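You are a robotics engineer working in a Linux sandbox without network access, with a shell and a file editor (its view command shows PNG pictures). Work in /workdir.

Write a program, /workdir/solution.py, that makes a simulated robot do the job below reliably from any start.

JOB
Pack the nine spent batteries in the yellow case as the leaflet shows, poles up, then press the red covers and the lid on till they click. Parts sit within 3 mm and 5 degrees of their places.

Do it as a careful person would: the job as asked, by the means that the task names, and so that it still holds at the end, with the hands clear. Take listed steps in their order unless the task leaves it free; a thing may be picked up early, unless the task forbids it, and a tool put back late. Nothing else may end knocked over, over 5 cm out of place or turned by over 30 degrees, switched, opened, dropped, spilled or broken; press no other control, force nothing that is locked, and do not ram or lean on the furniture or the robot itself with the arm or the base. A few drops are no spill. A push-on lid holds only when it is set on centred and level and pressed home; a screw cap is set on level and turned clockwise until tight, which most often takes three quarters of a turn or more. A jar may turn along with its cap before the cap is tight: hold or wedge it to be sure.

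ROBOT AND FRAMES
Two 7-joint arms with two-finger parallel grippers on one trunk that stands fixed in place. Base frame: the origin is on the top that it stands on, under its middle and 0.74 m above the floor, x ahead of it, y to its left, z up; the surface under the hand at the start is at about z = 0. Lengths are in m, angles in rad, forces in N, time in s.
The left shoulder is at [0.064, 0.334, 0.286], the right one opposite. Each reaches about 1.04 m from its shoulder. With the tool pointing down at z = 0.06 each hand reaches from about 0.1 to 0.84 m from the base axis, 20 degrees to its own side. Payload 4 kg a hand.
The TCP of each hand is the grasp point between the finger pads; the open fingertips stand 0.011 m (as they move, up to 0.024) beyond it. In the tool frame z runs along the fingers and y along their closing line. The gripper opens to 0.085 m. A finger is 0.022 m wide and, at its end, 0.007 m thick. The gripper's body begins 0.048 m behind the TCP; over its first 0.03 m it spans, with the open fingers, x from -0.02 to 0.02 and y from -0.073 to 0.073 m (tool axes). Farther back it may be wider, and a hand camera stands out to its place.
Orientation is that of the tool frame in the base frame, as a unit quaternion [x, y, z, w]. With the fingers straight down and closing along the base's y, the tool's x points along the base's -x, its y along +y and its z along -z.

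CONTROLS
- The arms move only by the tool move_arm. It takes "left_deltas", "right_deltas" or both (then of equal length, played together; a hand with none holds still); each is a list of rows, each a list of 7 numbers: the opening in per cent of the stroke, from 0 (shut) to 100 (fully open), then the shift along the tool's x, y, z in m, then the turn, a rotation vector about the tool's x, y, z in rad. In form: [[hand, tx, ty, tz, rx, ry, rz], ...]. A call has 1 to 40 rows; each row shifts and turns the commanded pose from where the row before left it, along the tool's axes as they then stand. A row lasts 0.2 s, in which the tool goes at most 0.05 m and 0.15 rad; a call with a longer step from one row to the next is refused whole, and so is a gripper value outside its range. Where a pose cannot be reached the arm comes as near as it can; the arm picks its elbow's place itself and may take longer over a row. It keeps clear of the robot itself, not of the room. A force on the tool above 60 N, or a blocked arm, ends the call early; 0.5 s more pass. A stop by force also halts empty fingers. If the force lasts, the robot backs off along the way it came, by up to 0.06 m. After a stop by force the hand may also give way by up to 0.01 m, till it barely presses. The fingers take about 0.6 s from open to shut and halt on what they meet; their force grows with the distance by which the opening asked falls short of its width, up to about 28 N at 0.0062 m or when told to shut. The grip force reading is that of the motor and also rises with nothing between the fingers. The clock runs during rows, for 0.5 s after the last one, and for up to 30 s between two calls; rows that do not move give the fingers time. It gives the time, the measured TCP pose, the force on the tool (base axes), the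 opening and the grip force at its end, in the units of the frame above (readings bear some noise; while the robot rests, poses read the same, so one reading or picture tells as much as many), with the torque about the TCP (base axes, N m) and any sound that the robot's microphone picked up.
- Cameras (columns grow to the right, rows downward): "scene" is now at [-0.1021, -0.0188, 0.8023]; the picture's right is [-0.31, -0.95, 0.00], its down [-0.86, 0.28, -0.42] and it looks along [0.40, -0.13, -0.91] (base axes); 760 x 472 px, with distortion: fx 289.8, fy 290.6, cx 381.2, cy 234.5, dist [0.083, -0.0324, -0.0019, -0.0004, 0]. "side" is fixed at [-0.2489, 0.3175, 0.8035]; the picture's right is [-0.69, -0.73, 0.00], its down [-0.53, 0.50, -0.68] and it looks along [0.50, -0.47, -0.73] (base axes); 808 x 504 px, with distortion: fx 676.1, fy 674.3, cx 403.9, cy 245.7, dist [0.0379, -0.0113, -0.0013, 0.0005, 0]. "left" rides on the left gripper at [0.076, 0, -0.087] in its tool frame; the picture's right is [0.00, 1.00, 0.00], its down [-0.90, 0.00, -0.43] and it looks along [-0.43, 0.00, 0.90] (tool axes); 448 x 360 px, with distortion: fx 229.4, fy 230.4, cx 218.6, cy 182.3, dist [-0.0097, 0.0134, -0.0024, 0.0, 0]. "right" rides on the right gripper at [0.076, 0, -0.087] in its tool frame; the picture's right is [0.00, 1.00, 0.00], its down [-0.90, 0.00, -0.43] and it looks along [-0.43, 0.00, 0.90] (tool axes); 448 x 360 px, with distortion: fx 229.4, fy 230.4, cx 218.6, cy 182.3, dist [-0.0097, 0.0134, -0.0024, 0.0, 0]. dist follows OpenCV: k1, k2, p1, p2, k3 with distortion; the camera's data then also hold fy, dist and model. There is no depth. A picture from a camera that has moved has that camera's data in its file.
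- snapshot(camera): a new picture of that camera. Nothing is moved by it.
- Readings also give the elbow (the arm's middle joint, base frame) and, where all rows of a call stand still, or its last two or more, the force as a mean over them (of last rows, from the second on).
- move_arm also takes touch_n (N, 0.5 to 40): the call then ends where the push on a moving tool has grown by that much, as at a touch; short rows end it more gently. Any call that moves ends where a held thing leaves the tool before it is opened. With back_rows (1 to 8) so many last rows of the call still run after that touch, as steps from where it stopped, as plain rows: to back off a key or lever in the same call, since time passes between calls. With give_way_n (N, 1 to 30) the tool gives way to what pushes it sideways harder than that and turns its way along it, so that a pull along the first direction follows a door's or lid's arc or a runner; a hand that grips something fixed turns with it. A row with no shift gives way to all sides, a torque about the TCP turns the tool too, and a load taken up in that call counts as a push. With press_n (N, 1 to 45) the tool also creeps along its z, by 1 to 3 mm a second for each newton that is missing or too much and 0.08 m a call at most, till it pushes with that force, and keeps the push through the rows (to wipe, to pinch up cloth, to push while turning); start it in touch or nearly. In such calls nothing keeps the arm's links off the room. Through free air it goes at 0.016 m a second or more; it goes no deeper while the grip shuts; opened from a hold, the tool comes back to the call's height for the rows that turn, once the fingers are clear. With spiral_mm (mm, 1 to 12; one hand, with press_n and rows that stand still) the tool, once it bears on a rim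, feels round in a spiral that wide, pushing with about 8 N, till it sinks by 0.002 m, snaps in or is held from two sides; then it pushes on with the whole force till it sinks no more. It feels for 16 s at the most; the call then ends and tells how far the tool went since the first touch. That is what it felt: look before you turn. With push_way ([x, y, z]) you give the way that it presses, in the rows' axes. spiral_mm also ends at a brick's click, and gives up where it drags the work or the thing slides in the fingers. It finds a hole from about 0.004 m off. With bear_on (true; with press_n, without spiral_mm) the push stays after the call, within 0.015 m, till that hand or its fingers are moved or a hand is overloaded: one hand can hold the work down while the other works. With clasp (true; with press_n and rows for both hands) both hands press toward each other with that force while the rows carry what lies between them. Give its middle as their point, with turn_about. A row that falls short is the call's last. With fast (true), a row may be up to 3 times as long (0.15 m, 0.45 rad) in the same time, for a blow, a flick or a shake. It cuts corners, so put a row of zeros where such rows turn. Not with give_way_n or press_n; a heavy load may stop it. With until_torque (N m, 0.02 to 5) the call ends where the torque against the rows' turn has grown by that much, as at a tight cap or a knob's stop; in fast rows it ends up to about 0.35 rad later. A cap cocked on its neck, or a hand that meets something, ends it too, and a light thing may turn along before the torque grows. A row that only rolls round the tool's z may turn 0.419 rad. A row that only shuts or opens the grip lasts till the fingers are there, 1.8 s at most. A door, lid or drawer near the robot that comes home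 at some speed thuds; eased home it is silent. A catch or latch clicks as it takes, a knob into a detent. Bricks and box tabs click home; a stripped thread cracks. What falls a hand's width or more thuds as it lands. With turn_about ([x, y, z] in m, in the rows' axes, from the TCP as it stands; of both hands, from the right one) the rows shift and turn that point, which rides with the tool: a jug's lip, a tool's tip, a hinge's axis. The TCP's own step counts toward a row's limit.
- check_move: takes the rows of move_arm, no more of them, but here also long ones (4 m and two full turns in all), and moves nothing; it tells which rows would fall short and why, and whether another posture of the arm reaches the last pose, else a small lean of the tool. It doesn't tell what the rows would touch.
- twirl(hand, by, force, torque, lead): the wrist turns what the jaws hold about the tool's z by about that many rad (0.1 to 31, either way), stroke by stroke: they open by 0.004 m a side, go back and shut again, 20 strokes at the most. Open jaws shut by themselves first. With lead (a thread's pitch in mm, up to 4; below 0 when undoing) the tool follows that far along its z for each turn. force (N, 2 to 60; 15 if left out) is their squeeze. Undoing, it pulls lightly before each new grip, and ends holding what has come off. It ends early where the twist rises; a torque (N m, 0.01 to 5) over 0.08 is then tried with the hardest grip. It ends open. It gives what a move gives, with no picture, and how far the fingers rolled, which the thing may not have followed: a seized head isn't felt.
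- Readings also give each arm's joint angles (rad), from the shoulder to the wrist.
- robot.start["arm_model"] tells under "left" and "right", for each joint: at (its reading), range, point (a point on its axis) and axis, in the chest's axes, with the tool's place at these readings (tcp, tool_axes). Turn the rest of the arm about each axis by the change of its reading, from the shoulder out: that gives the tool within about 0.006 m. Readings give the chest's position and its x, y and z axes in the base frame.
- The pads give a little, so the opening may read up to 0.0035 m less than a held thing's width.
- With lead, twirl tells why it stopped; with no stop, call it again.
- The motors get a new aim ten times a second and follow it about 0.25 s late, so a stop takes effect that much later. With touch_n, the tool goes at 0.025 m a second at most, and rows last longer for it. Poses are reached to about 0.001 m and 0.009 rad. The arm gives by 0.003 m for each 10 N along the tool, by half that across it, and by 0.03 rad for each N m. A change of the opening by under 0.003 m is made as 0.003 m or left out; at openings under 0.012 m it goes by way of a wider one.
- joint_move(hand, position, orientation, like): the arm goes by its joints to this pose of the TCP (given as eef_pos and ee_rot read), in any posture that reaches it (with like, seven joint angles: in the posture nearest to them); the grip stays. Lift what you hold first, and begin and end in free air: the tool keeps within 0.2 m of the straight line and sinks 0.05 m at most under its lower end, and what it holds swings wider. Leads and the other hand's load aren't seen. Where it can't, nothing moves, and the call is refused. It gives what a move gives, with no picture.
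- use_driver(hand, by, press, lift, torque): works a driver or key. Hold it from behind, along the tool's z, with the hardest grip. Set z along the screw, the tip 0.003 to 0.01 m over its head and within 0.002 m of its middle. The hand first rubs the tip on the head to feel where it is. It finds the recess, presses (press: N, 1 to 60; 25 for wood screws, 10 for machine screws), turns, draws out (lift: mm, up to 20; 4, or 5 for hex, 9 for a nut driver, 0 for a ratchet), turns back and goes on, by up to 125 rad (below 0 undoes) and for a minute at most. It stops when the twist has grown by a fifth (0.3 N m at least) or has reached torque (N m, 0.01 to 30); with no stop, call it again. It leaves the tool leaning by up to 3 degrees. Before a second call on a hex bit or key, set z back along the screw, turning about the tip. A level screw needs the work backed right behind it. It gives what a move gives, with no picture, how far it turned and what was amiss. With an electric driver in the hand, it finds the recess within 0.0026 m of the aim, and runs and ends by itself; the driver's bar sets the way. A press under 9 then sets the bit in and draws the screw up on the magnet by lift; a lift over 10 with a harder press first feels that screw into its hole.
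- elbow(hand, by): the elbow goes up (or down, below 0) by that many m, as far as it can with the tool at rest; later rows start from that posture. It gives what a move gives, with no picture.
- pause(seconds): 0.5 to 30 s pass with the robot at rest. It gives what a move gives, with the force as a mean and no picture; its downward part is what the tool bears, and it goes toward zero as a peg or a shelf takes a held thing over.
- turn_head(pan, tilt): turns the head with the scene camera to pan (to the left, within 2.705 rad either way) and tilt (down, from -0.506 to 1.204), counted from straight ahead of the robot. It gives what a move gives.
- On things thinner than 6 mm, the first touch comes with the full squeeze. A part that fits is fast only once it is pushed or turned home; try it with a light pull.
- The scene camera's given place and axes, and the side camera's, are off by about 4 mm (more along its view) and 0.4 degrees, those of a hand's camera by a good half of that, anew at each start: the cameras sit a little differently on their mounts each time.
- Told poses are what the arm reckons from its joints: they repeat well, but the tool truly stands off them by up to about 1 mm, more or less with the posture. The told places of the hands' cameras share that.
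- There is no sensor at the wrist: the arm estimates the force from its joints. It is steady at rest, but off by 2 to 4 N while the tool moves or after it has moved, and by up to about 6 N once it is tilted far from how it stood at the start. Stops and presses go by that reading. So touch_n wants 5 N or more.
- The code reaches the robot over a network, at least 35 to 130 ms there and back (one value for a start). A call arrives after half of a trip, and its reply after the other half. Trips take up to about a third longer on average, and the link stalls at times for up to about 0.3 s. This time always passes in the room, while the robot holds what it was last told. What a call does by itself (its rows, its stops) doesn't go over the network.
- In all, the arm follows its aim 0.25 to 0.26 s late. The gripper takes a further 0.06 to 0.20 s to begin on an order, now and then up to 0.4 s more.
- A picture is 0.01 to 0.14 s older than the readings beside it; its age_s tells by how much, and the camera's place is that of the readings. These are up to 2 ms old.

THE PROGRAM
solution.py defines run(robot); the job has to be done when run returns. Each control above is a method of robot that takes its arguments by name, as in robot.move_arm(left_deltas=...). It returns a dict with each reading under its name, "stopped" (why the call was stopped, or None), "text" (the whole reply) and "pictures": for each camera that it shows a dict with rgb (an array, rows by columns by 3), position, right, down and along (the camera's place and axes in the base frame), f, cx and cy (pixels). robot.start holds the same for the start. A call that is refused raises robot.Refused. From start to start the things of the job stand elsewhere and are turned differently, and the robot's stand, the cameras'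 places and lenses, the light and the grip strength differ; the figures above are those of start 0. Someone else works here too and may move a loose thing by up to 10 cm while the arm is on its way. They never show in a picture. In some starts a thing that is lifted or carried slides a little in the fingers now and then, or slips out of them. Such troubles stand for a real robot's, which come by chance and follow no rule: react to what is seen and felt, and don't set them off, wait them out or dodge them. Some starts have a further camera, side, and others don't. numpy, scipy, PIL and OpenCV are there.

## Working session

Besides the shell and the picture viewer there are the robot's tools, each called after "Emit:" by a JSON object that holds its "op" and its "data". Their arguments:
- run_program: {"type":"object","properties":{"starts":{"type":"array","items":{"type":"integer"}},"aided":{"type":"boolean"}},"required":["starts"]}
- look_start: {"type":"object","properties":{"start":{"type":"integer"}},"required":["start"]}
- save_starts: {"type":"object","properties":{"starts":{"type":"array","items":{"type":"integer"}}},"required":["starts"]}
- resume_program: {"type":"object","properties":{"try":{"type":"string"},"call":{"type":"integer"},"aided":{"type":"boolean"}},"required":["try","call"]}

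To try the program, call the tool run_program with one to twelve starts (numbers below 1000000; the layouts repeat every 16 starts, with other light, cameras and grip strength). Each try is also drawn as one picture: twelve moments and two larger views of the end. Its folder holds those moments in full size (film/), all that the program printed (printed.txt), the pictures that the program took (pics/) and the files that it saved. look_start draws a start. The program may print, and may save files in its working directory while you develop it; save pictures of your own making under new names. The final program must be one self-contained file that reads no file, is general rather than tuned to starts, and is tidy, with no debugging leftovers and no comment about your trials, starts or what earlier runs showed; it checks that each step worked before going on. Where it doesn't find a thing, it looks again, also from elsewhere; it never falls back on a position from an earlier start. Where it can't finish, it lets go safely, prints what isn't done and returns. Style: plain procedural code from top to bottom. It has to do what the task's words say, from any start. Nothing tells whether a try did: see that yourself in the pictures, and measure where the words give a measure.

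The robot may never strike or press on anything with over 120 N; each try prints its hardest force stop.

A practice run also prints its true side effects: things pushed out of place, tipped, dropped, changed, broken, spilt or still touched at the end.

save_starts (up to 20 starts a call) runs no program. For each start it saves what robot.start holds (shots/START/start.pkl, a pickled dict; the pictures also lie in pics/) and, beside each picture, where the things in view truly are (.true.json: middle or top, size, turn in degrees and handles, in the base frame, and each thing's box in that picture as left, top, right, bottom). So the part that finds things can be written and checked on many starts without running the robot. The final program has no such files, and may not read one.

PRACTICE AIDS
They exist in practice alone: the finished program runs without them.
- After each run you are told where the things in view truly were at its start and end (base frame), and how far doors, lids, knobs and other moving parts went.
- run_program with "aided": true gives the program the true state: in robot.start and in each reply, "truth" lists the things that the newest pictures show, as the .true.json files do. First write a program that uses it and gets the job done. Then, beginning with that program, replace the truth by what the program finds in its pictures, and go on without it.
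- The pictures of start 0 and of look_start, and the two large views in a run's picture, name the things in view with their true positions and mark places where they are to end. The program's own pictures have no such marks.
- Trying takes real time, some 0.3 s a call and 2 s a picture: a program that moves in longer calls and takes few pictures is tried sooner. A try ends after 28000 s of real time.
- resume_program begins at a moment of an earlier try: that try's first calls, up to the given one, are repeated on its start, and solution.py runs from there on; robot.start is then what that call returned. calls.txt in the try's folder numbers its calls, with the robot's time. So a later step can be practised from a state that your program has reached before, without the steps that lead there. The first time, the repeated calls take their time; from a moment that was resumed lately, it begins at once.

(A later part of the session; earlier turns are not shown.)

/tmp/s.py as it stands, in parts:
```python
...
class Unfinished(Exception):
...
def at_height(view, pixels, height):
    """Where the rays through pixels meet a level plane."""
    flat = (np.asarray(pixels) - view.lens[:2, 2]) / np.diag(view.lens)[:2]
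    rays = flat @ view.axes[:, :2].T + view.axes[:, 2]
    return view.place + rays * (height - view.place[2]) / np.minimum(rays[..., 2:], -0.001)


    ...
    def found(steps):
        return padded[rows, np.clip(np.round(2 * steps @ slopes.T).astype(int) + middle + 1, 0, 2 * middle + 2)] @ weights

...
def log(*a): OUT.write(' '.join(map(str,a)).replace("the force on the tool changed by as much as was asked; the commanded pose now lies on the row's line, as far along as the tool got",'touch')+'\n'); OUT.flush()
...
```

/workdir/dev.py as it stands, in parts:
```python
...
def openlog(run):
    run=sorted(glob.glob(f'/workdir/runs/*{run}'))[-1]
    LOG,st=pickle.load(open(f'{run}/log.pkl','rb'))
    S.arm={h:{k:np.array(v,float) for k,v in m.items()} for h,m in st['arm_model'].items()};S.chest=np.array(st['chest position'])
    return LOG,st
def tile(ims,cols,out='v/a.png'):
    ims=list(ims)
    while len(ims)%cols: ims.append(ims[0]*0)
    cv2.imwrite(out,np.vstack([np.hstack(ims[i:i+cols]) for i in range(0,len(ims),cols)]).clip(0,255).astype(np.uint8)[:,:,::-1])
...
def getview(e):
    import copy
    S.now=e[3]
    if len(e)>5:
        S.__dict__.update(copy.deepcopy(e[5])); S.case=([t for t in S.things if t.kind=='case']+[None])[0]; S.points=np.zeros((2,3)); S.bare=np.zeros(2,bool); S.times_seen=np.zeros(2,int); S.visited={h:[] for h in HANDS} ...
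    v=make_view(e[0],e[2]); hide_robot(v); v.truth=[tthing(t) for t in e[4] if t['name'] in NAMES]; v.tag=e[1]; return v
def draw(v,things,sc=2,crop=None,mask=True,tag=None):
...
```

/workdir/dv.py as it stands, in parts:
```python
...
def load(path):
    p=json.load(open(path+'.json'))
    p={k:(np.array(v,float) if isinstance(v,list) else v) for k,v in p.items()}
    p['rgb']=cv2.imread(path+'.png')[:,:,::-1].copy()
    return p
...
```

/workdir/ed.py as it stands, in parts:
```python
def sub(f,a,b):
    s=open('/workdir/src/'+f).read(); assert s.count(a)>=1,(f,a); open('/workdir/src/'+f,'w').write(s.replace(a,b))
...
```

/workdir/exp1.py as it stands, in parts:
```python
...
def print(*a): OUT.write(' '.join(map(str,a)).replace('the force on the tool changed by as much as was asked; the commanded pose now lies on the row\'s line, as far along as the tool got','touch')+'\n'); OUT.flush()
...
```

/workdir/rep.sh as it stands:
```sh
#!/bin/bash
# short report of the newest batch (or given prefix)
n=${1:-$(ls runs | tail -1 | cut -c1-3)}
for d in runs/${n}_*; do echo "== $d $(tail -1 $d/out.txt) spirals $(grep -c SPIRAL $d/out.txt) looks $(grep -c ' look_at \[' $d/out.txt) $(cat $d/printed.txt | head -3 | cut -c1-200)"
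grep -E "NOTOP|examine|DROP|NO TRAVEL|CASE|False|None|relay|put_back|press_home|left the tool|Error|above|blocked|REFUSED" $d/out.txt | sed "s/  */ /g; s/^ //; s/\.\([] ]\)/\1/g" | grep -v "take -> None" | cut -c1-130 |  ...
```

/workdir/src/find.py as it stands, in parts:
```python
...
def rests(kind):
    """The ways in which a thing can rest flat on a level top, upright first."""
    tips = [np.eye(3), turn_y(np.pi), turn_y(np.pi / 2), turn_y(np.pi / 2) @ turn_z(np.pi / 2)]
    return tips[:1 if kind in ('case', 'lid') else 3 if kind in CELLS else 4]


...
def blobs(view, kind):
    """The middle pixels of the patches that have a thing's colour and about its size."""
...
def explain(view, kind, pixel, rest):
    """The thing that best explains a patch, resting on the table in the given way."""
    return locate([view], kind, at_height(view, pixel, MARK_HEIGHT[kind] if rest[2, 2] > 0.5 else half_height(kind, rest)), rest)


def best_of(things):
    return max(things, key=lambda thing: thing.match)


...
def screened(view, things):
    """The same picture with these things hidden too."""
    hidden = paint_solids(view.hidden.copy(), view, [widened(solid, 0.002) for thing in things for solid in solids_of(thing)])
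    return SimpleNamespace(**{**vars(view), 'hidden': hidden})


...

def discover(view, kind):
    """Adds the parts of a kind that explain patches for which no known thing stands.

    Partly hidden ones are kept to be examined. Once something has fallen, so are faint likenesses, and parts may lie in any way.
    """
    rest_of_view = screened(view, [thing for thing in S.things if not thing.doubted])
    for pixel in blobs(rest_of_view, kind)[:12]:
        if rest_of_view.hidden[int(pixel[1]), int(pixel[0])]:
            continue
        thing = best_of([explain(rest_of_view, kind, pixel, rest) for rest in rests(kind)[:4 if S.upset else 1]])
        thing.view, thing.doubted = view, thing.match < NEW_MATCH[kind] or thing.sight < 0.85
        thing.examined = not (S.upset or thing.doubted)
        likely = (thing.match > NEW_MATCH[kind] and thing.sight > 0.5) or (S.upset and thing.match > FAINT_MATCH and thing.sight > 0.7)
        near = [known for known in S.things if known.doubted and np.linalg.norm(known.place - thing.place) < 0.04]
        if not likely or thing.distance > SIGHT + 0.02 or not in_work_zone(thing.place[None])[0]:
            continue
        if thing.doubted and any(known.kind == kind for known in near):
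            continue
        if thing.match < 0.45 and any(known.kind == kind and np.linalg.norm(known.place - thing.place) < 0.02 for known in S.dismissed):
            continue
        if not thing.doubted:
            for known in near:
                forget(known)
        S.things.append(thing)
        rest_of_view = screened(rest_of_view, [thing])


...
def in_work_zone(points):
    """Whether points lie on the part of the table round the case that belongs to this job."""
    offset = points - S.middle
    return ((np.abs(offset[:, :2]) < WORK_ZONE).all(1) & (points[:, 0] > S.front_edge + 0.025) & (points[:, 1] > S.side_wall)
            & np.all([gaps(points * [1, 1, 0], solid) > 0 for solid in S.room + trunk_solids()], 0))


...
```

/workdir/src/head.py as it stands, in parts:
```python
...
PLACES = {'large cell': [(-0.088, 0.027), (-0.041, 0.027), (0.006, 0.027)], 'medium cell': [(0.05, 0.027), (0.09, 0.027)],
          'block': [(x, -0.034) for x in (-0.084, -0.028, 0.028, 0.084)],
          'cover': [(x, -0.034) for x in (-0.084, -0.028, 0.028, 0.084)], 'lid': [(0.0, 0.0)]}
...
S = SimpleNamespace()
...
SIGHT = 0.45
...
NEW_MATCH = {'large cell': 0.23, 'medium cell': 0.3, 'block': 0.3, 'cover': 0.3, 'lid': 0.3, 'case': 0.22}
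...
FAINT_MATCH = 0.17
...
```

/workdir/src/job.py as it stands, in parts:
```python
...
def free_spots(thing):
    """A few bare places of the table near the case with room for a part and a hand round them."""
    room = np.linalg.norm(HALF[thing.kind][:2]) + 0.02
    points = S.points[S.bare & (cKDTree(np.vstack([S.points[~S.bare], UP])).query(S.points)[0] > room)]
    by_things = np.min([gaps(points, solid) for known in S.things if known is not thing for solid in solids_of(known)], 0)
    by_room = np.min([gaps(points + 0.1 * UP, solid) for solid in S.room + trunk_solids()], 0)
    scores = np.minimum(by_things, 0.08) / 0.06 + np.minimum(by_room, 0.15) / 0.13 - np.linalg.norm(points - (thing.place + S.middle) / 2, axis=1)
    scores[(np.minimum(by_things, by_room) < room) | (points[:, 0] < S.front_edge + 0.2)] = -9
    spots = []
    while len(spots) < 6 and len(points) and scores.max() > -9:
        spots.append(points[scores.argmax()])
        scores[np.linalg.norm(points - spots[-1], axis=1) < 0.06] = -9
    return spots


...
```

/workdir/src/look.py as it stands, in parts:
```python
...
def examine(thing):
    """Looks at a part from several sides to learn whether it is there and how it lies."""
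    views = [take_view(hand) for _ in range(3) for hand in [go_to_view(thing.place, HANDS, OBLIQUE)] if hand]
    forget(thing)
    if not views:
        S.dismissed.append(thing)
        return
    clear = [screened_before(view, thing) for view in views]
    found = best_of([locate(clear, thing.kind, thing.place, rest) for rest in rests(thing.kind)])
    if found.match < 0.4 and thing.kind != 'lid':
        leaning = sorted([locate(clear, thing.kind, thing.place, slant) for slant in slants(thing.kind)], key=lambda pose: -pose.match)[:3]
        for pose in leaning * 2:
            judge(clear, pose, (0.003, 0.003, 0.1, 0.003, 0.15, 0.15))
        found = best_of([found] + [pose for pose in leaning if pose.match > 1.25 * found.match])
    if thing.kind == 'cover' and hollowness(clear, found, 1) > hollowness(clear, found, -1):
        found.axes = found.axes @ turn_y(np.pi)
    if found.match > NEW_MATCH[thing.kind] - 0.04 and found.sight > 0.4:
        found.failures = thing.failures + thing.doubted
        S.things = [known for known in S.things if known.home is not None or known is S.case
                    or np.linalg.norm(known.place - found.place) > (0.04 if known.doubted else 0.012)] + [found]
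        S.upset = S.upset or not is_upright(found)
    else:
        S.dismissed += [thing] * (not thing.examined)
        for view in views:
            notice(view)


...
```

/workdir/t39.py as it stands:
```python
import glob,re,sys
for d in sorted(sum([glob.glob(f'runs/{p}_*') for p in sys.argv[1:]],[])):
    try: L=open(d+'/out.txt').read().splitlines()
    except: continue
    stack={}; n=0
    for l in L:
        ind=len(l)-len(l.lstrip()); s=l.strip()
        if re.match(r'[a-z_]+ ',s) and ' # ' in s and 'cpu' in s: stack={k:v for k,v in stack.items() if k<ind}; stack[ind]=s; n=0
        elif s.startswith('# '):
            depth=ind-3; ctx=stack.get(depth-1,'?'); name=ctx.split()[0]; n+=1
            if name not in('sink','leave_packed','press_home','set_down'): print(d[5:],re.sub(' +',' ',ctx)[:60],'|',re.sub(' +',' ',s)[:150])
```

```bash
cd /workdir && cat > t49.py <<'EOF'
exec(open('dev.py').read())
import os
for d in sum([sorted(glob.glob(f'runs/{r}*')) for r in sys.argv[1:]],[]):
    if not os.path.exists(d+'/log.pkl'): continue
    LOG,_=openlog(d.split('/')[1]); n=0
    for i,e in enumerate(LOG):
        if e[0]=='scene' or len(e)<6 or not e[4] or e[5]['middle'] is None or i<16: continue
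        pos=np.array(e[2]['position']); al=np.array(e[2]['along']); aim=pos+al*(0.02-pos[2])/al[2]
        if aim[1]<.13: continue
        v=getview(e); n+=1
        r=screened(v,v.truth+S.held)
        for kind in PLACES:
            for px in blobs(r,kind)[:6]:
                t=explain(r,kind,px,np.eye(3))
                if t.distance>SIGHT+.02 or not in_work_zone(t.place[None])[0] or t.match<.2 or t.sight<.5: continue
                print(d[5:],i,kind,t.place[:2],'m%.2f s%.2f d%.2f'%(t.match,t.sight,t.distance),flush=True)
    print(d,n,'views')
EOF
(timeout 500 python3 t49.py 031 > /tmp/a.txt & timeout 500 python3 t49.py 030 > /tmp/b.txt; wait); cat /tmp/a.txt /tmp/b.txt | head -90
```

```text
031_start1108 23 medium cell [0.249 0.332] m0.21 s0.94 d0.37
031_start1108 23 block [0.247 0.331] m0.23 s1.00 d0.37
031_start1108 26 block [0.301 0.242] m0.23 s1.00 d0.37
runs/031_start1108 9 views
031_start1120 22 block [0.248 0.331] m0.21 s1.00 d0.36
031_start1120 35 block [ 0.136 -0.092] m0.33 s0.51 d0.44
runs/031_start1120 10 views
031_start1414 19 medium cell [0.246 0.343] m0.25 s1.00 d0.39
031_start1414 19 block [0.248 0.321] m0.21 s1.00 d0.37
031_start1414 48 block [0.271 0.331] m0.23 s0.55 d0.30
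031_start1414 99 block [0.255 0.327] m0.28 s1.00 d0.40
031_start1414 121 medium cell [0.241 0.345] m0.22 s1.00 d0.36
031_start1414 121 block [0.25  0.332] m0.25 s1.00 d0.35
runs/031_start1414 29 views
031_start1700 89 cover [0.375 0.353] m0.36 s1.00 d0.31
031_start1700 91 block [0.243 0.32 ] m0.22 s0.57 d0.24
031_start1700 119 block [0.202 0.329] m0.20 s0.75 d0.33
runs/031_start1700 18 views
031_start1716 29 block [0.259 0.338] m0.22 s1.00 d0.35
031_start1716 36 block [0.267 0.32 ] m0.20 s0.54 d0.35
031_start1716 147 medium cell [0.241 0.347] m0.23 s1.00 d0.31
031_start1716 147 block [0.246 0.335] m0.22 s1.00 d0.30
runs/031_start1716 13 views
031_start1803 36 block [0.364 0.244] m0.24 s0.58 d0.35
031_start1803 101 block [0.076 0.257] m0.24 s0.50 d0.43
runs/031_start1803 12 views
030_start1108 24 block [0.297 0.233] m0.22 s1.00 d0.39
030_start1108 25 block [0.257 0.352] m0.22 s0.90 d0.33
runs/030_start1108 7 views
030_start1120 20 medium cell [0.242 0.346] m0.21 s1.00 d0.37
030_start1120 20 block [0.249 0.331] m0.21 s1.00 d0.36
030_start1120 31 block [0.456 0.198] m0.21 s0.55 d0.34
030_start1120 96 block [0.238 0.333] m0.21 s0.98 d0.39
030_start1120 97 block [0.251 0.332] m0.20 s0.69 d0.39
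runs/030_start1120 18 views
030_start1131 31 block [0.369 0.237] m0.22 s0.56 d0.36
runs/030_start1131 5 views
runs/030_start1215 0 views
030_start1301 45 medium cell [0.242 0.346] m0.23 s0.89 d0.34
030_start1301 47 block [0.303 0.216] m0.21 s0.52 d0.17
030_start1301 100 block [0.257 0.322] m0.23 s1.00 d0.39
runs/030_start1301 14 views
030_start1414 37 block [0.376 0.34 ] m0.21 s0.54 d0.33
runs/030_start1414 10 views
runs/030_start1513 2 views
runs/030_start1612 0 views
```

```bash
cd /workdir && cat > t50.py <<'EOF'
exec(open('dev.py').read())
LOG,_=openlog('031_start1700'); ims=[]
for i in (87,88,89,90):
    v=getview(LOG[i]); r=screened(v,v.truth+S.held)
    T=[explain(r,'cover',px,np.eye(3)) for px in blobs(r,'cover')[:6]]
    print([(t.place,t.match) for t in T],LOG[i][1]); ims.append(draw(v,T,1))
tile(ims,2)
EOF
python3 t50.py; grep -n -A6 "relay block\[ *342" runs/031_start1700/out.txt | cut -c1-150
```

```text
[] pack/parts_to_take/examine/examine
[] pack/parts_to_take/examine/examine
[(array([0.375, 0.353, 0.006]), np.float64(0.3556911258921128))] pack/parts_to_take/examine/examine
[] pack/take/close_in
133: relay block[342. 110.  13.]up0 # 304 cpu 24
134-  take block[342. 110.  13.]up0 [132] # 304 cpu 25
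135-   close_in block[342. 110.  13.]up0 plan(left lean 39 cost 6.2) # 309 cpu 25
136-  set_down left  ns # 317 cpu 25
137-      # 322 move_arm  l [341.5 287.9  34.9] F [-0.9, 1.3, -3.3] w 0.0167 stopped in row 6 (left hand): touch 
138- parts_to_take block # 325 cpu 25
139-   examine pic89 block[350. 309.  24.]up1 m0.53 -> block[347. 305.  24.]up1 m0.43 err[ 0.5 -1.5  0. ] tilt0 yaw-2
```

View /workdir/v/a.png

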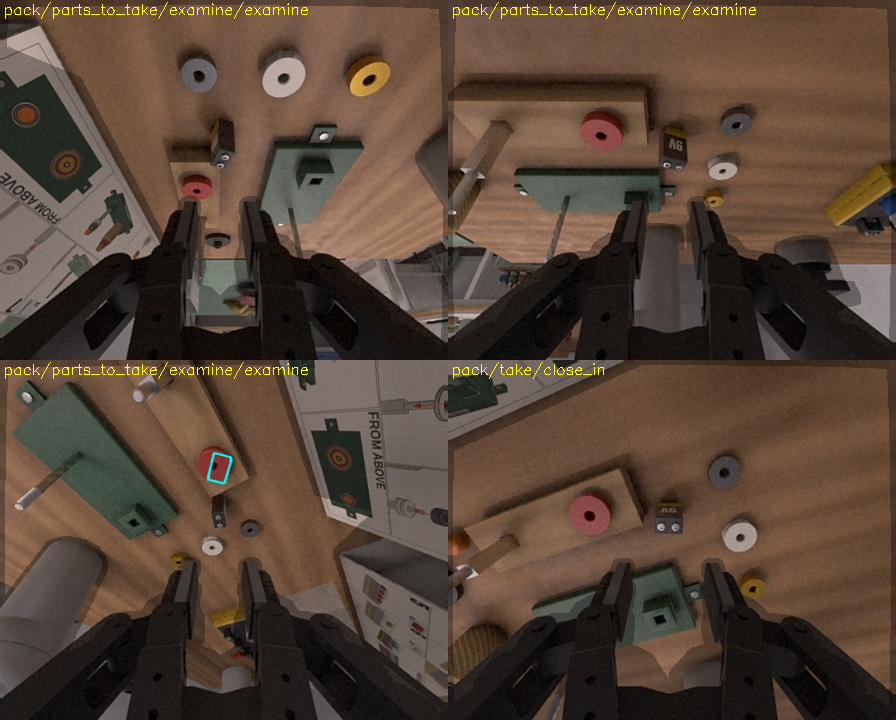

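```bash
cd /workdir && cat > t51.py <<'EOF'
exec(open('dev.py').read())
import os
WORK_ZONE=.62
for d in sum([sorted(glob.glob(f'runs/{r}*')) for r in sys.argv[1:]],[]):
    if not os.path.exists(d+'/log.pkl'): continue
    LOG,_=openlog(d.split('/')[1]); n=0
    for i,e in enumerate(LOG):
        if e[0]=='scene' or len(e)<6 or not e[4] or e[5]['middle'] is None or i<16: continue
        pos=np.array(e[2]['position'])
        if np.linalg.norm(pos-[.35,.35,0])>.44: continue
        v=getview(e); n+=1
        r=screened(v,v.truth+S.held)
        for kind in ('cover','lid','block','medium cell'):
            for px in blobs(r,kind)[:5]:
                if at_height(r,px,.01)[1]<.2: continue
                t=best_of([explain(r,kind,px,rest) for rest in rests(kind)[:4 if kind=='cover' else 1]])
                if t.distance>SIGHT+.02 or t.match<.26 or t.sight<.5: continue
                print(d[5:],i,kind,t.place[:2],'dy%.2f up%.0f m%.2f s%.2f d%.2f'%(t.place[1]-S.middle[1],t.axes[2,2],t.match,t.sight,t.distance),flush=True)
EOF
(timeout 500 python3 t51.py 031 029 > /tmp/a.txt & timeout 500 python3 t51.py 030 027 > /tmp/b.txt; wait); cat /tmp/a.txt /tmp/b.txt | awk '{print}' | sort -t'm' -k1 | awk '{for(i=1;i<=NF;i++) if($i ~ /^m0/) print $i, $0}' | sort -r | cut -d' ' -f2- | head -40; cat /tmp/a.txt /tmp/b.txt | wc -l
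```

```text
030_start1120 28 cover [0.413 0.405] dy0.50 up0 m0.54 s0.90 d0.43
031_start1803 98 cover [0.397 0.392] dy0.48 up0 m0.52 s0.78 d0.34
031_start1414 121 cover [0.391 0.413] dy0.52 up0 m0.49 s1.00 d0.43
030_start1414 46 cover [0.409 0.416] dy0.52 up1 m0.49 s0.75 d0.44
031_start1700 87 cover [0.382 0.413] dy0.49 up1 m0.47 s0.99 d0.33
031_start1414 114 cover [0.397 0.403] dy0.51 up0 m0.47 s1.00 d0.41
031_start1414 120 cover [0.398 0.4  ] dy0.50 up0 m0.45 s1.00 d0.34
027_start807 48 cover [0.371 0.402] dy0.48 up1 m0.45 s0.78 d0.35
030_start1120 97 cover [0.359 0.4  ] dy0.50 up0 m0.43 s1.00 d0.36
031_start1414 117 cover [0.384 0.41 ] dy0.51 up1 m0.40 s0.98 d0.39
027_start706 47 cover [0.437 0.354] dy0.51 up0 m0.40 s1.00 d0.38
027_start605 106 cover [0.446 0.361] dy0.51 up1 m0.40 s1.00 d0.40
031_start1700 89 cover [0.374 0.354] dy0.43 up0 m0.38 s1.00 d0.31
027_start100 25 cover [0.378 0.405] dy0.49 up0 m0.35 s1.00 d0.37
027_start706 24 cover [0.424 0.349] dy0.51 up-1 m0.34 s1.00 d0.35
027_start807 28 cover [0.377 0.403] dy0.48 up-1 m0.33 s1.00 d0.33
031_start1700 88 cover [0.361 0.374] dy0.45 up0 m0.32 s1.00 d0.25
031_start1414 37 block [0.098 0.232] dy0.33 up1 m0.32 s0.53 d0.43
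030_start1414 76 cover [0.405 0.38 ] dy0.48 up-1 m0.31 s1.00 d0.28
031_start1700 22 cover [0.372 0.403] dy0.48 up1 m0.29 s0.81 d0.34
031_start1700 22 cover [0.372 0.403] dy0.48 up1 m0.29 s0.81 d0.34
030_start1414 29 cover [0.373 0.39 ] dy0.49 up0 m0.29 s0.87 d0.29
031_start1414 99 block [0.255 0.327] dy0.43 up1 m0.28 s1.00 d0.40
030_start1301 100 medium cell [0.246 0.341] dy0.44 up1 m0.27 s1.00 d0.41
030_start1108 25 cover [0.377 0.406] dy0.49 up1 m0.26 s1.00 d0.34
027_start807 53 block [0.231 0.337] dy0.42 up1 m0.26 s0.65 d0.34
26
```

```bash
cd /workdir && python3 - <<'EOF'
import json,glob,numpy as np
for s in range(16):
    T={}
    for f in glob.glob(f'shots/{s}/**/*.true.json',recursive=True):
        j=json.load(open(f)); j=j['things'] if isinstance(j,dict) else j
        for t in j:
            if 'centre' in t: T[(t['name'],tuple(np.round(t['centre'],3)))]=1
    c=np.array([p for n,p in T if n=='battery case'][0]); P=np.array([p for n,p in T if 'leaflet' not in n])-c
    print(s,c[:2],len(P),P[:,:2].min(0).round(2),P[:,:2].max(0).round(2),{n for n,p in T if 'batter' not in n and 'cover' not in n})
EOF
```

```text
0 [ 0.234 -0.097] 15 [-0.18 -0.32] [0.2  0.28] set()
1 [ 0.302 -0.479] 16 [-0.2  -0.28] [0.21 0.5 ] {'centring cone'}
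2 [ 0.3  -0.15] 15 [-0.2  -0.33] [0.22 0.3 ] set()
3 [ 0.238 -0.105] 15 [-0.13 -0.3 ] [0.21 0.28] set()
4 [ 0.236 -0.08 ] 15 [-0.15 -0.31] [0.31 0.29] set()
5 [ 0.241 -0.1  ] 15 [-0.16 -0.27] [0.26 0.29] set()
6 [ 0.242 -0.1  ] 15 [-0.25 -0.32] [0.24 0.25] set()
7 [ 0.235 -0.085] 15 [-0.14 -0.32] [0.25 0.29] set()
8 [ 0.251 -0.073] 15 [-0.18 -0.32] [0.23 0.25] set()
9 [ 0.301 -0.104] 15 [-0.18 -0.3 ] [0.23 0.22] set()
10 [ 0.289 -0.164] 15 [-0.18 -0.32] [0.15 0.32] set()
11 [ 0.234 -0.079] 15 [-0.15 -0.34] [0.2  0.23] set()
12 [ 0.25  -0.283] 16 [-0.17 -0.33] [0.19 0.32] {'drag weight'}
13 [ 0.273 -0.149] 15 [-0.14 -0.3 ] [0.2  0.22] set()
14 [ 0.211 -0.131] 15 [-0.11 -0.27] [0.24 0.29] set()
15 [ 0.288 -0.255] 15 [-0.2  -0.29] [0.19 0.34] {'drag weight'}
```

```bash
cd /workdir && python3 - <<'EOF'
from ed import *
sub('find.py','''def discover(view, kind):''','''def likeness(thing):
    """A thing's match, discounted far to the side of the case, where the things of other jobs stand."""
    return thing.match - 3 * max(0, abs(thing.place[1] - S.middle[1]) - 0.37)


def discover(view, kind):''')
sub('find.py',"view, thing.match < NEW_MATCH[kind] or thing.sight < 0.85","view, likeness(thing) < NEW_MATCH[kind] or thing.sight < 0.85")
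sub('find.py',"likely = (thing.match > NEW_MATCH[kind] and thing.sight > 0.5) or (S.upset and thing.match > FAINT_MATCH and thing.sight > 0.7)",
 "likely = thing.sight > 0.5 and likeness(thing) > (FAINT_MATCH if S.upset and thing.sight > 0.7 else NEW_MATCH[kind])")
sub('look.py',"if found.match > NEW_MATCH[thing.kind] - 0.04","if likeness(found) > NEW_MATCH[thing.kind] - 0.04")
sub('job.py',"(points[:, 0] < S.front_edge + 0.2)] = -9","(points[:, 0] < S.front_edge + 0.2) | (np.abs(points - S.middle)[:, 1] > 0.28)] = -9")
EOF
python3 build.py dev
```

```text
1837 lines
```

Emit:
{"op": "run_program", "data": {"starts": [1716,1700,1809,1810,1820,1823,1818,1837], "aided": true}}

```text
start 1716: the program ran to its end; ended at 663 s after 392 calls; force stops 0; side effects: none; picture: runs/032_start1716/film.png
truly, at the start (base frame, m): battery case middle [0.236, -0.08, 0.017], turned -91.0 degrees; large round battery middle [0.123, 0.209, 0.031], turned 18.0 degrees; large round battery middle [0.402, 0.143, 0.031], turned -51.0 degrees; large round battery middle [0.299, 0.111, 0.031], turned -79.0 degrees; medium round battery middle [0.106, 0.051, 0.025], turned 161.0 degrees; medium round battery middle [0.084, -0.021, 0.025], turned 27.0 degrees; block battery middle [0.282, -0.248, 0.024], turned -66.0 degrees; block battery middle [0.205, -0.312, 0.024], turned 13.0 degrees; block battery middle [0.276, -0.386, 0.024], turned 17.0 degrees; block battery middle [0.374, -0.257, 0.024], turned -62.0 degrees; pole cover middle [0.135, -0.196, 0.007], turned -153.0 degrees; pole cover middle [0.443, -0.345, 0.007], turned 123.0 degrees; pole cover middle [0.35, -0.314, 0.007], turned -105.0 degrees; pole cover middle [0.548, -0.37, 0.007],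 turned -3.0 degrees; battery case lid middle [0.4, -0.095, 0.043], turned -88.0 degrees; battery leaflet middle [0.577, -0.105, 0.133], turned -90.0 degrees
truly, at the end (base frame, m): battery case middle [0.236, -0.08, 0.017], turned -91.0 degrees; large round battery middle [0.265, -0.04, 0.039], turned -28.0 degrees; large round battery middle [0.266, 0.007, 0.039], turned -83.0 degrees; large round battery middle [0.263, -0.087, 0.039], turned -118.0 degrees; medium round battery middle [0.262, -0.13, 0.033], turned 174.0 degrees; medium round battery middle [0.261, -0.171, 0.033], turned 100.0 degrees; block battery middle [0.203, -0.052, 0.032], turned -91.0 degrees; block battery middle [0.201, -0.108, 0.032], turned 88.0 degrees; block battery middle [0.201, -0.164, 0.032], turned -91.0 degrees; block battery middle [0.204, 0.005, 0.032], turned -92.0 degrees; pole cover middle [0.201, -0.108, 0.053], turned -92.0 degrees; pole cover middle [0.203, -0.052, 0.053], turned -91.0 degrees; pole cover middle [0.204, 0.005, 0.053], turned -92.0 degrees; pole cover middle [0.201, -0.164, 0.053], turned 89.0 degrees; battery case lid middle [0.236, -0.08, 0.059], turned -91.0 degrees

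start 1700: the program ran to its end; ended at 762 s after 472 calls; force stops 0; side effects: none; picture: runs/032_start1700/film.png
truly, at the start (base frame, m): battery case middle [0.236, -0.08, 0.017], turned -91.0 degrees; large round battery middle [0.123, 0.209, 0.031], turned 18.0 degrees; large round battery middle [0.402, 0.143, 0.031], turned -51.0 degrees; large round battery middle [0.299, 0.111, 0.031], turned -79.0 degrees; medium round battery middle [0.106, 0.051, 0.025], turned 161.0 degrees; medium round battery middle [0.084, -0.021, 0.025], turned 27.0 degrees; block battery middle [0.282, -0.248, 0.024], turned -66.0 degrees; block battery middle [0.205, -0.312, 0.024], turned 13.0 degrees; block battery middle [0.276, -0.386, 0.024], turned 17.0 degrees; block battery middle [0.374, -0.257, 0.024], turned -62.0 degrees; pole cover middle [0.135, -0.196, 0.007], turned -153.0 degrees; pole cover middle [0.443, -0.345, 0.007], turned 123.0 degrees; pole cover middle [0.35, -0.314, 0.007], turned -105.0 degrees; pole cover middle [0.548, -0.37, 0.007], turned -3.0 degrees; battery case lid middle [0.4, -0.095, 0.043], turned -88.0 degrees; battery leaflet middle [0.577, -0.105, 0.133], turned -90.0 degrees
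truly, at the end (base frame, m): battery case middle [0.236, -0.08, 0.017], turned -91.0 degrees; large round battery middle [0.263, -0.087, 0.039], turned -103.0 degrees; large round battery middle [0.264, -0.04, 0.039], turned -68.0 degrees; large round battery middle [0.265, 0.007, 0.039], turned -66.0 degrees; medium round battery middle [0.262, -0.13, 0.033], turned 174.0 degrees; medium round battery middle [0.261, -0.17, 0.033], turned 98.0 degrees; block battery middle [0.203, -0.051, 0.032], turned -92.0 degrees; block battery middle [0.201, -0.108, 0.032], turned 88.0 degrees; block battery middle [0.2, -0.164, 0.032], turned -92.0 degrees; block battery middle [0.205, 0.005, 0.032], turned -91.0 degrees; pole cover middle [0.201, -0.108, 0.053], turned -92.0 degrees; pole cover middle [0.205, 0.005, 0.053], turned -91.0 degrees; pole cover middle [0.203, -0.051, 0.053], turned -92.0 degrees; pole cover middle [0.2, -0.164, 0.053], turned 88.0 degrees; battery case lid middle [0.236, -0.08, 0.059], turned -92.0 degrees

start 1809: the program ran to its end; ended at 599 s after 380 calls; force stops 0; side effects: none; picture: runs/032_start1809/film.png
truly, at the start (base frame, m): battery case middle [0.302, -0.48, 0.017], turned -89.0 degrees; large round battery middle [0.311, -0.312, 0.031], turned -25.0 degrees; large round battery middle [0.337, -0.223, 0.031], turned 87.0 degrees; large round battery middle [0.23, -0.284, 0.031], turned -169.0 degrees; medium round battery middle [0.466, -0.288, 0.025], turned 166.0 degrees; medium round battery middle [0.114, -0.409, 0.025], turned -115.0 degrees; block battery middle [0.397, -0.728, 0.024], turned -118.0 degrees; block battery middle [0.101, -0.562, 0.024], turned -6.0 degrees; block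 battery middle [0.331, -0.695, 0.024], turned -3.0 degrees; block battery middle [0.448, -0.676, 0.024], turned -100.0 degrees; pole cover middle [0.431, -0.624, 0.007], turned 128.0 degrees; pole cover middle [0.148, -0.659, 0.007], turned 35.0 degrees; pole cover middle [0.513, -0.755, 0.007], turned 166.0 degrees; pole cover middle [0.252, -0.669, 0.007], turned -64.0 degrees; battery case lid middle [0.443, -0.455, 0.043], turned -90.0 degrees; twine stand leaflet middle [0.627, 0.065, 0.133], turned -90.0 degrees
truly, at the end (base frame, m): battery case middle [0.302, -0.48, 0.017], turned -89.0 degrees; large round battery middle [0.328, -0.438, 0.039], turned -39.0 degrees; large round battery middle [0.328, -0.391, 0.039], turned 58.0 degrees; large round battery middle [0.329, -0.485, 0.039], turned 87.0 degrees; medium round battery middle [0.329, -0.529, 0.033], turned 106.0 degrees; medium round battery middle [0.33, -0.569, 0.033], turned -114.0 degrees; block battery middle [0.268, -0.452, 0.032], turned -90.0 degrees; block battery middle [0.269, -0.564, 0.032], turned -89.0 degrees; block battery middle [0.269, -0.508, 0.032], turned -89.0 degrees; block battery middle [0.267, -0.396, 0.032], turned 91.0 degrees; pole cover middle [0.269, -0.508, 0.053], turned 91.0 degrees; pole cover middle [0.268, -0.452, 0.053], turned 91.0 degrees; pole cover middle [0.269, -0.564, 0.053], turned 91.0 degrees; pole cover middle [0.267, -0.396, 0.053], turned 92.0 degrees; battery case lid middle [0.302, -0.48, 0.059], turned -89.0 degrees

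start 1810: the program ran to its end; ended at 756 s after 465 calls; force stops 0; side effects: none; picture: runs/032_start1810/film.png
truly, at the start (base frame, m): battery case middle [0.3, -0.15, 0.017], turned -93.0 degrees; large round battery middle [0.213, 0.045, 0.031], turned -23.0 degrees; large round battery middle [0.367, 0.072, 0.031], turned 115.0 degrees; large round battery middle [0.215, 0.152, 0.031], turned -166.0 degrees; medium round battery middle [0.456, 0.126, 0.025], turned -40.0 degrees; medium round battery middle [0.297, 0.131, 0.025], turned 14.0 degrees; block battery middle [0.463, -0.403, 0.024], turned -82.0 degrees; block battery middle [0.098, -0.206, 0.024], turned -170.0 degrees; block battery middle [0.52, -0.481, 0.024], turned 147.0 degrees; block battery middle [0.252, -0.381, 0.024], turned -174.0 degrees; pole cover middle [0.334, -0.421, 0.007], turned -75.0 degrees; pole cover middle [0.188, -0.207, 0.007], turned -145.0 degrees; pole cover middle [0.436, -0.329, 0.007], turned 122.0 degrees; pole cover middle [0.146, -0.435, 0.007], turned 42.0 degrees; battery case lid middle [0.451, -0.159, 0.043], turned -91.0 degrees; battery leaflet middle [0.627, -0.155, 0.133], turned -90.0 degrees
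truly, at the end (base frame, m): battery case middle [0.3, -0.15, 0.017], turned -93.0 degrees; large round battery middle [0.332, -0.064, 0.039], turned -56.0 degrees; large round battery middle [0.326, -0.157, 0.039], turned 67.0 degrees; large round battery middle [0.329, -0.11, 0.039], turned -170.0 degrees; medium round battery middle [0.324, -0.201, 0.033], turned -118.0 degrees; medium round battery middle [0.322, -0.241, 0.033], turned -64.0 degrees; block battery middle [0.271, -0.064, 0.032], turned -94.0 degrees; block battery middle [0.264, -0.176, 0.032], turned -93.0 degrees; block battery middle [0.262, -0.232, 0.032], turned 87.0 degrees; block battery middle [0.268, -0.119, 0.032], turned -93.0 degrees; pole cover middle [0.268, -0.119, 0.053], turned -93.0 degrees; pole cover middle [0.271, -0.064, 0.053], turned -94.0 degrees; pole cover middle [0.264, -0.176, 0.053], turned 87.0 degrees; pole cover middle [0.262, -0.232, 0.053], turned 87.0 degrees; battery case lid middle [0.3, -0.15, 0.059], turned -93.0 degrees

start 1820: the program ran to its end; ended at 846 s after 473 calls; force stops 0; side effects: none; picture: runs/032_start1820/film.png
truly, at the start (base frame, m): battery case middle [0.25, -0.283, 0.017], turned -91.0 degrees; large round battery middle [0.44, -0.023, 0.031], turned -95.0 degrees; large round battery middle [0.355, -0.064, 0.031], turned 59.0 degrees; large round battery middle [0.125, -0.178, 0.031], turned 137.0 degrees; medium round battery middle [0.264, -0.088, 0.025], turned -24.0 degrees; medium round battery middle [0.383, -0.123, 0.025], turned -126.0 degrees; block battery middle [0.229, -0.563, 0.024], turned -57.0 degrees; block battery middle [0.218, -0.517, 0.024], turned -89.0 degrees; block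 battery middle [0.444, -0.49, 0.024], turned 12.0 degrees; block battery middle [0.36, -0.611, 0.024], turned -120.0 degrees; pole cover middle [0.141, -0.28, 0.007], turned 169.0 degrees; pole cover middle [0.261, -0.468, 0.007], turned 164.0 degrees; pole cover middle [0.383, -0.538, 0.007], turned -42.0 degrees; battery case lid middle [0.392, -0.295, 0.043], turned -89.0 degrees; battery leaflet middle [0.577, -0.305, 0.133], turned -90.0 degrees; drag weight middle [0.368, 0.04, 0.006], turned -90.0 degrees
truly, at the end (base frame, m): battery case middle [0.248, -0.279, 0.017], turned -90.0 degrees; large round battery middle [0.274, -0.238, 0.039], turned -110.0 degrees; large round battery middle [0.275, -0.191, 0.039], turned 27.0 degrees; large round battery middle [0.275, -0.284, 0.039], turned -178.0 degrees; medium round battery middle [0.275, -0.369, 0.033], turned -87.0 degrees; medium round battery middle [0.275, -0.329, 0.033], turned -95.0 degrees; block battery middle [0.214, -0.363, 0.032], turned -91.0 degrees; block battery middle [0.213, -0.307, 0.032], turned -90.0 degrees; block battery middle [0.214, -0.194, 0.032], turned 90.0 degrees; block battery middle [0.214, -0.251, 0.032], turned -90.0 degrees; pole cover middle [0.214, -0.363, 0.053], turned 89.0 degrees; pole cover middle [0.213, -0.307, 0.053], turned 90.0 degrees; pole cover middle [0.214, -0.251, 0.053], turned -90.0 degrees; pole cover middle [0.214, -0.194, 0.053], turned 90.0 degrees; battery case lid middle [0.248, -0.279, 0.06], turned -90.0 degrees

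start 1823: the program ran to its end; ended at 745 s after 423 calls; force stops 0; side effects: none; picture: runs/032_start1823/film.png
truly, at the start (base frame, m): battery case middle [0.288, -0.255, 0.017], turned -90.0 degrees; large round battery middle [0.464, -0.124, 0.031], turned 108.0 degrees; large round battery middle [0.335, 0.01, 0.031], turned -172.0 degrees; large round battery middle [0.322, -0.052, 0.031], turned 5.0 degrees; medium round battery middle [0.112, -0.153, 0.025], turned -128.0 degrees; medium round battery middle [0.154, -0.069, 0.025], turned 19.0 degrees; block battery middle [0.086, -0.232, 0.024], turned 158.0 degrees; block battery middle [0.318, -0.506, 0.024], turned -19.0 degrees; block battery middle [0.341, -0.453, 0.024], turned -145.0 degrees; pole cover middle [0.15, -0.368, 0.007], turned 103.0 degrees; pole cover middle [0.43, -0.546, 0.007], turned 120.0 degrees; pole cover middle [0.479, -0.488, 0.007], turned -126.0 degrees; pole cover middle [0.262, -0.446, 0.007], turned 36.0 degrees; battery case lid middle [0.442, -0.312, 0.043], turned -88.0 degrees; battery leaflet middle [0.623, -0.247, 0.133], turned -91.0 degrees; drag weight middle [0.418, 0.09, 0.006], turned -90.0 degrees
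truly, at the end (base frame, m): battery case middle [0.288, -0.255, 0.017], turned -90.0 degrees; large round battery middle [0.315, -0.214, 0.039], turned 124.0 degrees; large round battery middle [0.315, -0.26, 0.039], turned -172.0 degrees; large round battery middle [0.315, -0.166, 0.039], turned 4.0 degrees; medium round battery middle [0.315, -0.305, 0.033], turned -158.0 degrees; medium round battery middle [0.315, -0.345, 0.033], turned 112.0 degrees; block battery middle [0.254, -0.283, 0.032], turned 90.0 degrees; block battery middle [0.254, -0.171, 0.032], turned 90.0 degrees; block battery middle [0.254, -0.339, 0.032], turned 90.0 degrees; block battery middle [0.254, -0.227, 0.032], turned -90.0 degrees; pole cover middle [0.254, -0.339, 0.053], turned 90.0 degrees; pole cover middle [0.254, -0.227, 0.053], turned 90.0 degrees; pole cover middle [0.254, -0.171, 0.053], turned -90.0 degrees; pole cover middle [0.254, -0.283, 0.053], turned 89.0 degrees; battery case lid middle [0.288, -0.255, 0.059], turned -90.0 degrees

start 1818: the program ran to its end; ended at 676 s after 406 calls; force stops 0; side effects: none; picture: runs/032_start1818/film.png
truly, at the start (base frame, m): battery case middle [0.289, -0.164, 0.017], turned -93.0 degrees; large round battery middle [0.373, 0.097, 0.031], turned 164.0 degrees; large round battery middle [0.166, 0.036, 0.031], turned 50.0 degrees; large round battery middle [0.364, 0.016, 0.031], turned 34.0 degrees; medium round battery middle [0.186, -0.09, 0.025], turned -31.0 degrees; medium round battery middle [0.213, 0.156, 0.025], turned -40.0 degrees; block battery middle [0.147, -0.151, 0.024], turned 59.0 degrees; block battery middle [0.237, -0.368, 0.024], turned -8.0 degrees; block battery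 middle [0.316, -0.342, 0.024], turned 147.0 degrees; block battery middle [0.194, -0.48, 0.024], turned 85.0 degrees; pole cover middle [0.17, -0.377, 0.007], turned 144.0 degrees; pole cover middle [0.111, -0.21, 0.007], turned 46.0 degrees; pole cover middle [0.38, -0.345, 0.007], turned -21.0 degrees; pole cover middle [0.391, -0.456, 0.007], turned -137.0 degrees; battery case lid middle [0.443, -0.176, 0.043], turned -87.0 degrees; battery leaflet middle [0.625, -0.16, 0.133], turned -90.0 degrees
truly, at the end (base frame, m): battery case middle [0.289, -0.164, 0.017], turned -93.0 degrees; large round battery middle [0.32, -0.078, 0.039], turned 131.0 degrees; large round battery middle [0.319, -0.125, 0.039], turned 47.0 degrees; large round battery middle [0.316, -0.171, 0.039], turned 16.0 degrees; medium round battery middle [0.313, -0.215, 0.033], turned -4.0 degrees; medium round battery middle [0.312, -0.255, 0.033], turned -44.0 degrees; block battery middle [0.26, -0.078, 0.032], turned 87.0 degrees; block battery middle [0.254, -0.191, 0.032], turned -93.0 degrees; block battery middle [0.257, -0.135, 0.032], turned 87.0 degrees; block battery middle [0.252, -0.246, 0.032], turned 87.0 degrees; pole cover middle [0.252, -0.246, 0.053], turned 87.0 degrees; pole cover middle [0.254, -0.191, 0.053], turned 87.0 degrees; pole cover middle [0.26, -0.078, 0.053], turned 87.0 degrees; pole cover middle [0.257, -0.135, 0.053], turned -93.0 degrees; battery case lid middle [0.289, -0.164, 0.059], turned -93.0 degrees

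start 1837: the program ran to its end; ended at 947 s after 524 calls; force stops 0; side effects: none; picture: runs/032_start1837/film.png
truly, at the start (base frame, m): battery case middle [0.273, -0.149, 0.017], turned -89.0 degrees; large round battery middle [0.39, 0.076, 0.031], turned -165.0 degrees; large round battery middle [0.319, 0.069, 0.031], turned -116.0 degrees; large round battery middle [0.466, 0.072, 0.031], turned 126.0 degrees; medium round battery middle [0.173, -0.159, 0.025], turned -140.0 degrees; medium round battery middle [0.201, 0.076, 0.025], turned -128.0 degrees; block battery middle [0.459, -0.384, 0.024], turned 60.0 degrees; block battery middle [0.47, -0.338, 0.024], turned -11.0 degrees; block battery middle [0.344, -0.41, 0.024], turned 92.0 degrees; block battery middle [0.176, -0.26, 0.024], turned -61.0 degrees; pole cover middle [0.134, -0.096, 0.007], turned 143.0 degrees; pole cover middle [0.169, -0.452, 0.007], turned -83.0 degrees; pole cover middle [0.338, -0.361, 0.007], turned -118.0 degrees; pole cover middle [0.134, -0.368, 0.007], turned 123.0 degrees; battery case lid middle [0.433, -0.112, 0.043], turned -83.0 degrees; battery leaflet middle [0.622, -0.136, 0.133], turned -89.0 degrees
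truly, at the end (base frame, m): battery case middle [0.273, -0.149, 0.017], turned -89.0 degrees; large round battery middle [0.3, -0.154, 0.039], turned 151.0 degrees; large round battery middle [0.297, -0.06, 0.039], turned -115.0 degrees; large round battery middle [0.298, -0.107, 0.039], turned 128.0 degrees; medium round battery middle [0.302, -0.239, 0.033], turned -108.0 degrees; medium round battery middle [0.3, -0.198, 0.033], turned -142.0 degrees; block battery middle [0.238, -0.121, 0.032], turned 91.0 degrees; block battery middle [0.237, -0.065, 0.032], turned 91.0 degrees; block battery middle [0.24, -0.178, 0.032], turned 91.0 degrees; block battery middle [0.241, -0.234, 0.032], turned 91.0 degrees; pole cover middle [0.238, -0.121, 0.053], turned 91.0 degrees; pole cover middle [0.24, -0.178, 0.053], turned -89.0 degrees; pole cover middle [0.237, -0.065, 0.053], turned -89.0 degrees; pole cover middle [0.241, -0.234, 0.053], turned -89.0 degrees; battery case lid middle [0.273, -0.149, 0.059], turned -89.0 degrees
```

```bash
cd /workdir && ./rep.sh 032 9; python3 t39.py 031 032 | tail -30
```

```text
== runs/032_start1700 END calls 472 time 762.3 cpu 27 spirals 2 looks 31 
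look_at -> None
look_at -> None
look_at -> None
look_at -> None
look_at -> None
relay cover[ 547 -371 6]up1 # 384 cpu 23
examine pic106 cover[250 119 6]up1 m0.39 -> cover[249 119 6]up1 m0.66 err[0.4 0.4 0.5] tilt0 yaw1
examine pic115 lid[399 -99 42]up1 m0.66 -> lid[402 -94 42]up1 m0.45 err[-2 -1.1 0.5] tilt0 yaw0
== runs/032_start1716 END calls 392 time 663.3 cpu 21 spirals 2 looks 3 
close_in -> False
examine pic27 large cell[203 92 30]up1 m0.29 -> large cell[204 90 30]up1 m0.43 err[-1 0.1 0.5] tilt0
relay cover[ 549 -372 6]up1 # 314 cpu 18
examine pic88 cover[320 149 6]up1 m0.41 -> cover[319 149 6]up1 m0.68 err[-1.1 0.1 0.5] tilt0 yaw0
== runs/032_start1809 END calls 380 time 598.6 cpu 27 spirals 0 looks 14 
look_at -> None
relay medium cell[ 115 -409 25]up1 # 147 cpu 13
close_in -> False
relay medium cell[ 115 -409 25]up1 # 154 cpu 16
examine pic51 medium cell[ 160 -491 25]up1 m0.50 -> medium cell[ 162 -492 25]up1 m0.43 err[-1.1 -0.8 0 ] tilt0
== runs/032_start1810 END calls 465 time 756.2 cpu 29 spirals 0 looks 31 
look_at -> None
look_at -> None
look_at -> None
look_at -> None
look_at -> None
relay block[ 518 -482 24]up1 # 286 cpu 21
examine pic86 block[ 370 -351 23]up1 m0.45 -> block[ 372 -348 24]up1 m0.53 err[ 0.8 -0.5 0 ] tilt0 yaw-0
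examine pic115 lid[ 448 -160 42]up1 m0.59 -> lid[ 451 -159 42]up1 m0.48 err[-0.8 -0.7 0.5] tilt0 yaw-0
== runs/032_start1818 END calls 406 time 676.5 cpu 23 spirals 4 looks 10 
CASE True [ 1.019 -2.913 0 ]
press_home cover[ 257 -138 53]up1 # 312 cpu 20
CASE True [-1.102 2.542 0 ]
examine pic93 lid[ 441 -178 42]up1 m0.57 -> lid[ 456 -149 42]up1 m0.59 err[-2.3 0.9 0.5] tilt0 yaw0
== runs/032_start1820 END calls 473 time 846.0 cpu 30 spirals 5 looks 11 
look_at -> None
look_at -> None
CASE True [-2.114 4.198 0 ]
relay block[ 217 -518 24]up1 # 219 cpu 18
examine pic64 block[300 -71 23]up1 m0.37 -> block[300 -71 24]up1 m0.44 err[-0.5 0.8 0 ] tilt0 yaw0
close_in -> False
relay cover[ 139 -281 6]up1 # 338 cpu 24
examine pic92 cover[330 -41 6]up1 m0.24 -> cover[329 -41 6]up1 m0.62 err[ 0.1 -0.4 0.5] tilt0 yaw0
relay cover[ 76 -505 6]up1 # 389 cpu 27
== runs/032_start1823 END calls 423 time 745.4 cpu 28 spirals 3 looks 4 
close_in -> False
relay block[ 127 -432 24]up1 # 230 cpu 17
examine pic67 block[320 -51 23]up1 m0.65 -> block[322 -51 24]up1 m0.46 err[-1.5 0.1 0 ] tilt0 yaw1
relay cover[ 149 -373 6]up1 # 348 cpu 23
examine pic93 cover[340 -41 6]up1 m0.65 -> cover[340 -40 6]up1 m0.58 err[-0.9 -0.4 0.5] tilt0 yaw0
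== runs/032_start1837 END calls 524 time 947.0 cpu 31 spirals 3 looks 9 
# 236 move_arm l [ 196.1 -249.3 150.1] F [-4.7, -2.8, 1.1] w 0.0 stopped in row 5 (left hand): the held thing left the tool; the c
examine pic69 block[ 174 -194 8]up0 m0.37 -> block[ 175 -194 8]up0 m0.39 err[-1.1 -0.3 0.5] tilt90 yaw-0
relay block[ 175 -194 8]up0 # 257 cpu 18
examine pic75 block[220 29 8]up-0 m0.53 -> block[219 29 8]up0 m0.43 err[ 0.1 -0.4 0.5] tilt90 yaw1
relay block[219 29 8]up0 # 284 cpu 21
examine pic81 block[220 29 23]up1 m0.56 -> block[217 33 24]up1 m0.53 err[-0.5 -0.6 0 ] tilt0 yaw1
relay cover[ 168 -453 6]up1 # 386 cpu 24
examine pic102 cover[ 270 -381 6]up1 m0.59 -> cover[ 270 -381 6]up1 m0.69 err[0.1 0.1 0.5] tilt0 yaw0
relay cover[ 132 -369 6]up1 # 440 cpu 27
031_start1414 take block[147. -78. 24.]up1 [184] # 198 cpu 15 | # 211 move_arm l [147.3 -76.1 147.9] F [-1.3, -0.4, -1.3] w 0.0 stopped in row 5 (left hand): the held thing left the tool; the commanded pose is now 
031_start1414 take block[ 252. -264. 24.]up1 [69] # 253 cpu 18 | # 263 move_arm l [ 253.2 -260.8 141.6] F [-1.1, 0.1, 0.7] w 0.0 stopped in row 4 (left hand): the held thing left the tool; the commanded pose is now 
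031_start1700 take block[ 373. -257. 24.]up1 [82] # 207 cpu 15 | # 217 move_arm l [ 373.5 -256. 147.2] F [0.3, -0.8, 0.0] w 0.0 stopped in row 5 (left hand): the held thing left the tool; the commanded pose is now t
031_start1803 take block[ 166. -252. 24.]up1 [108] # 238 cpu 15 | # 251 move_arm l [ 187.5 -241.1 150.4] F [-0.1, -1.5, -0.5] w 0.0 stopped in row 5 (left hand): the held thing left the tool; the commanded pose is no
031_start1803 take block[ 181. -245. 24.]up1 [153] # 276 cpu 18 | # 289 move_arm l [ 202.8 -233.7 148.2] F [0.0, -0.7, -1.2] w 0.0 stopped in row 5 (left hand): the held thing left the tool; the commanded pose is now
032_start1837 take block[ 175. -261. 24.]up1 [81] # 223 cpu 14 | # 236 move_arm l [ 196.1 -249.3 150.1] F [-4.7, -2.8, 1.1] w 0.0 stopped in row 5 (left hand): the held thing left the tool; the commanded pose is now
```

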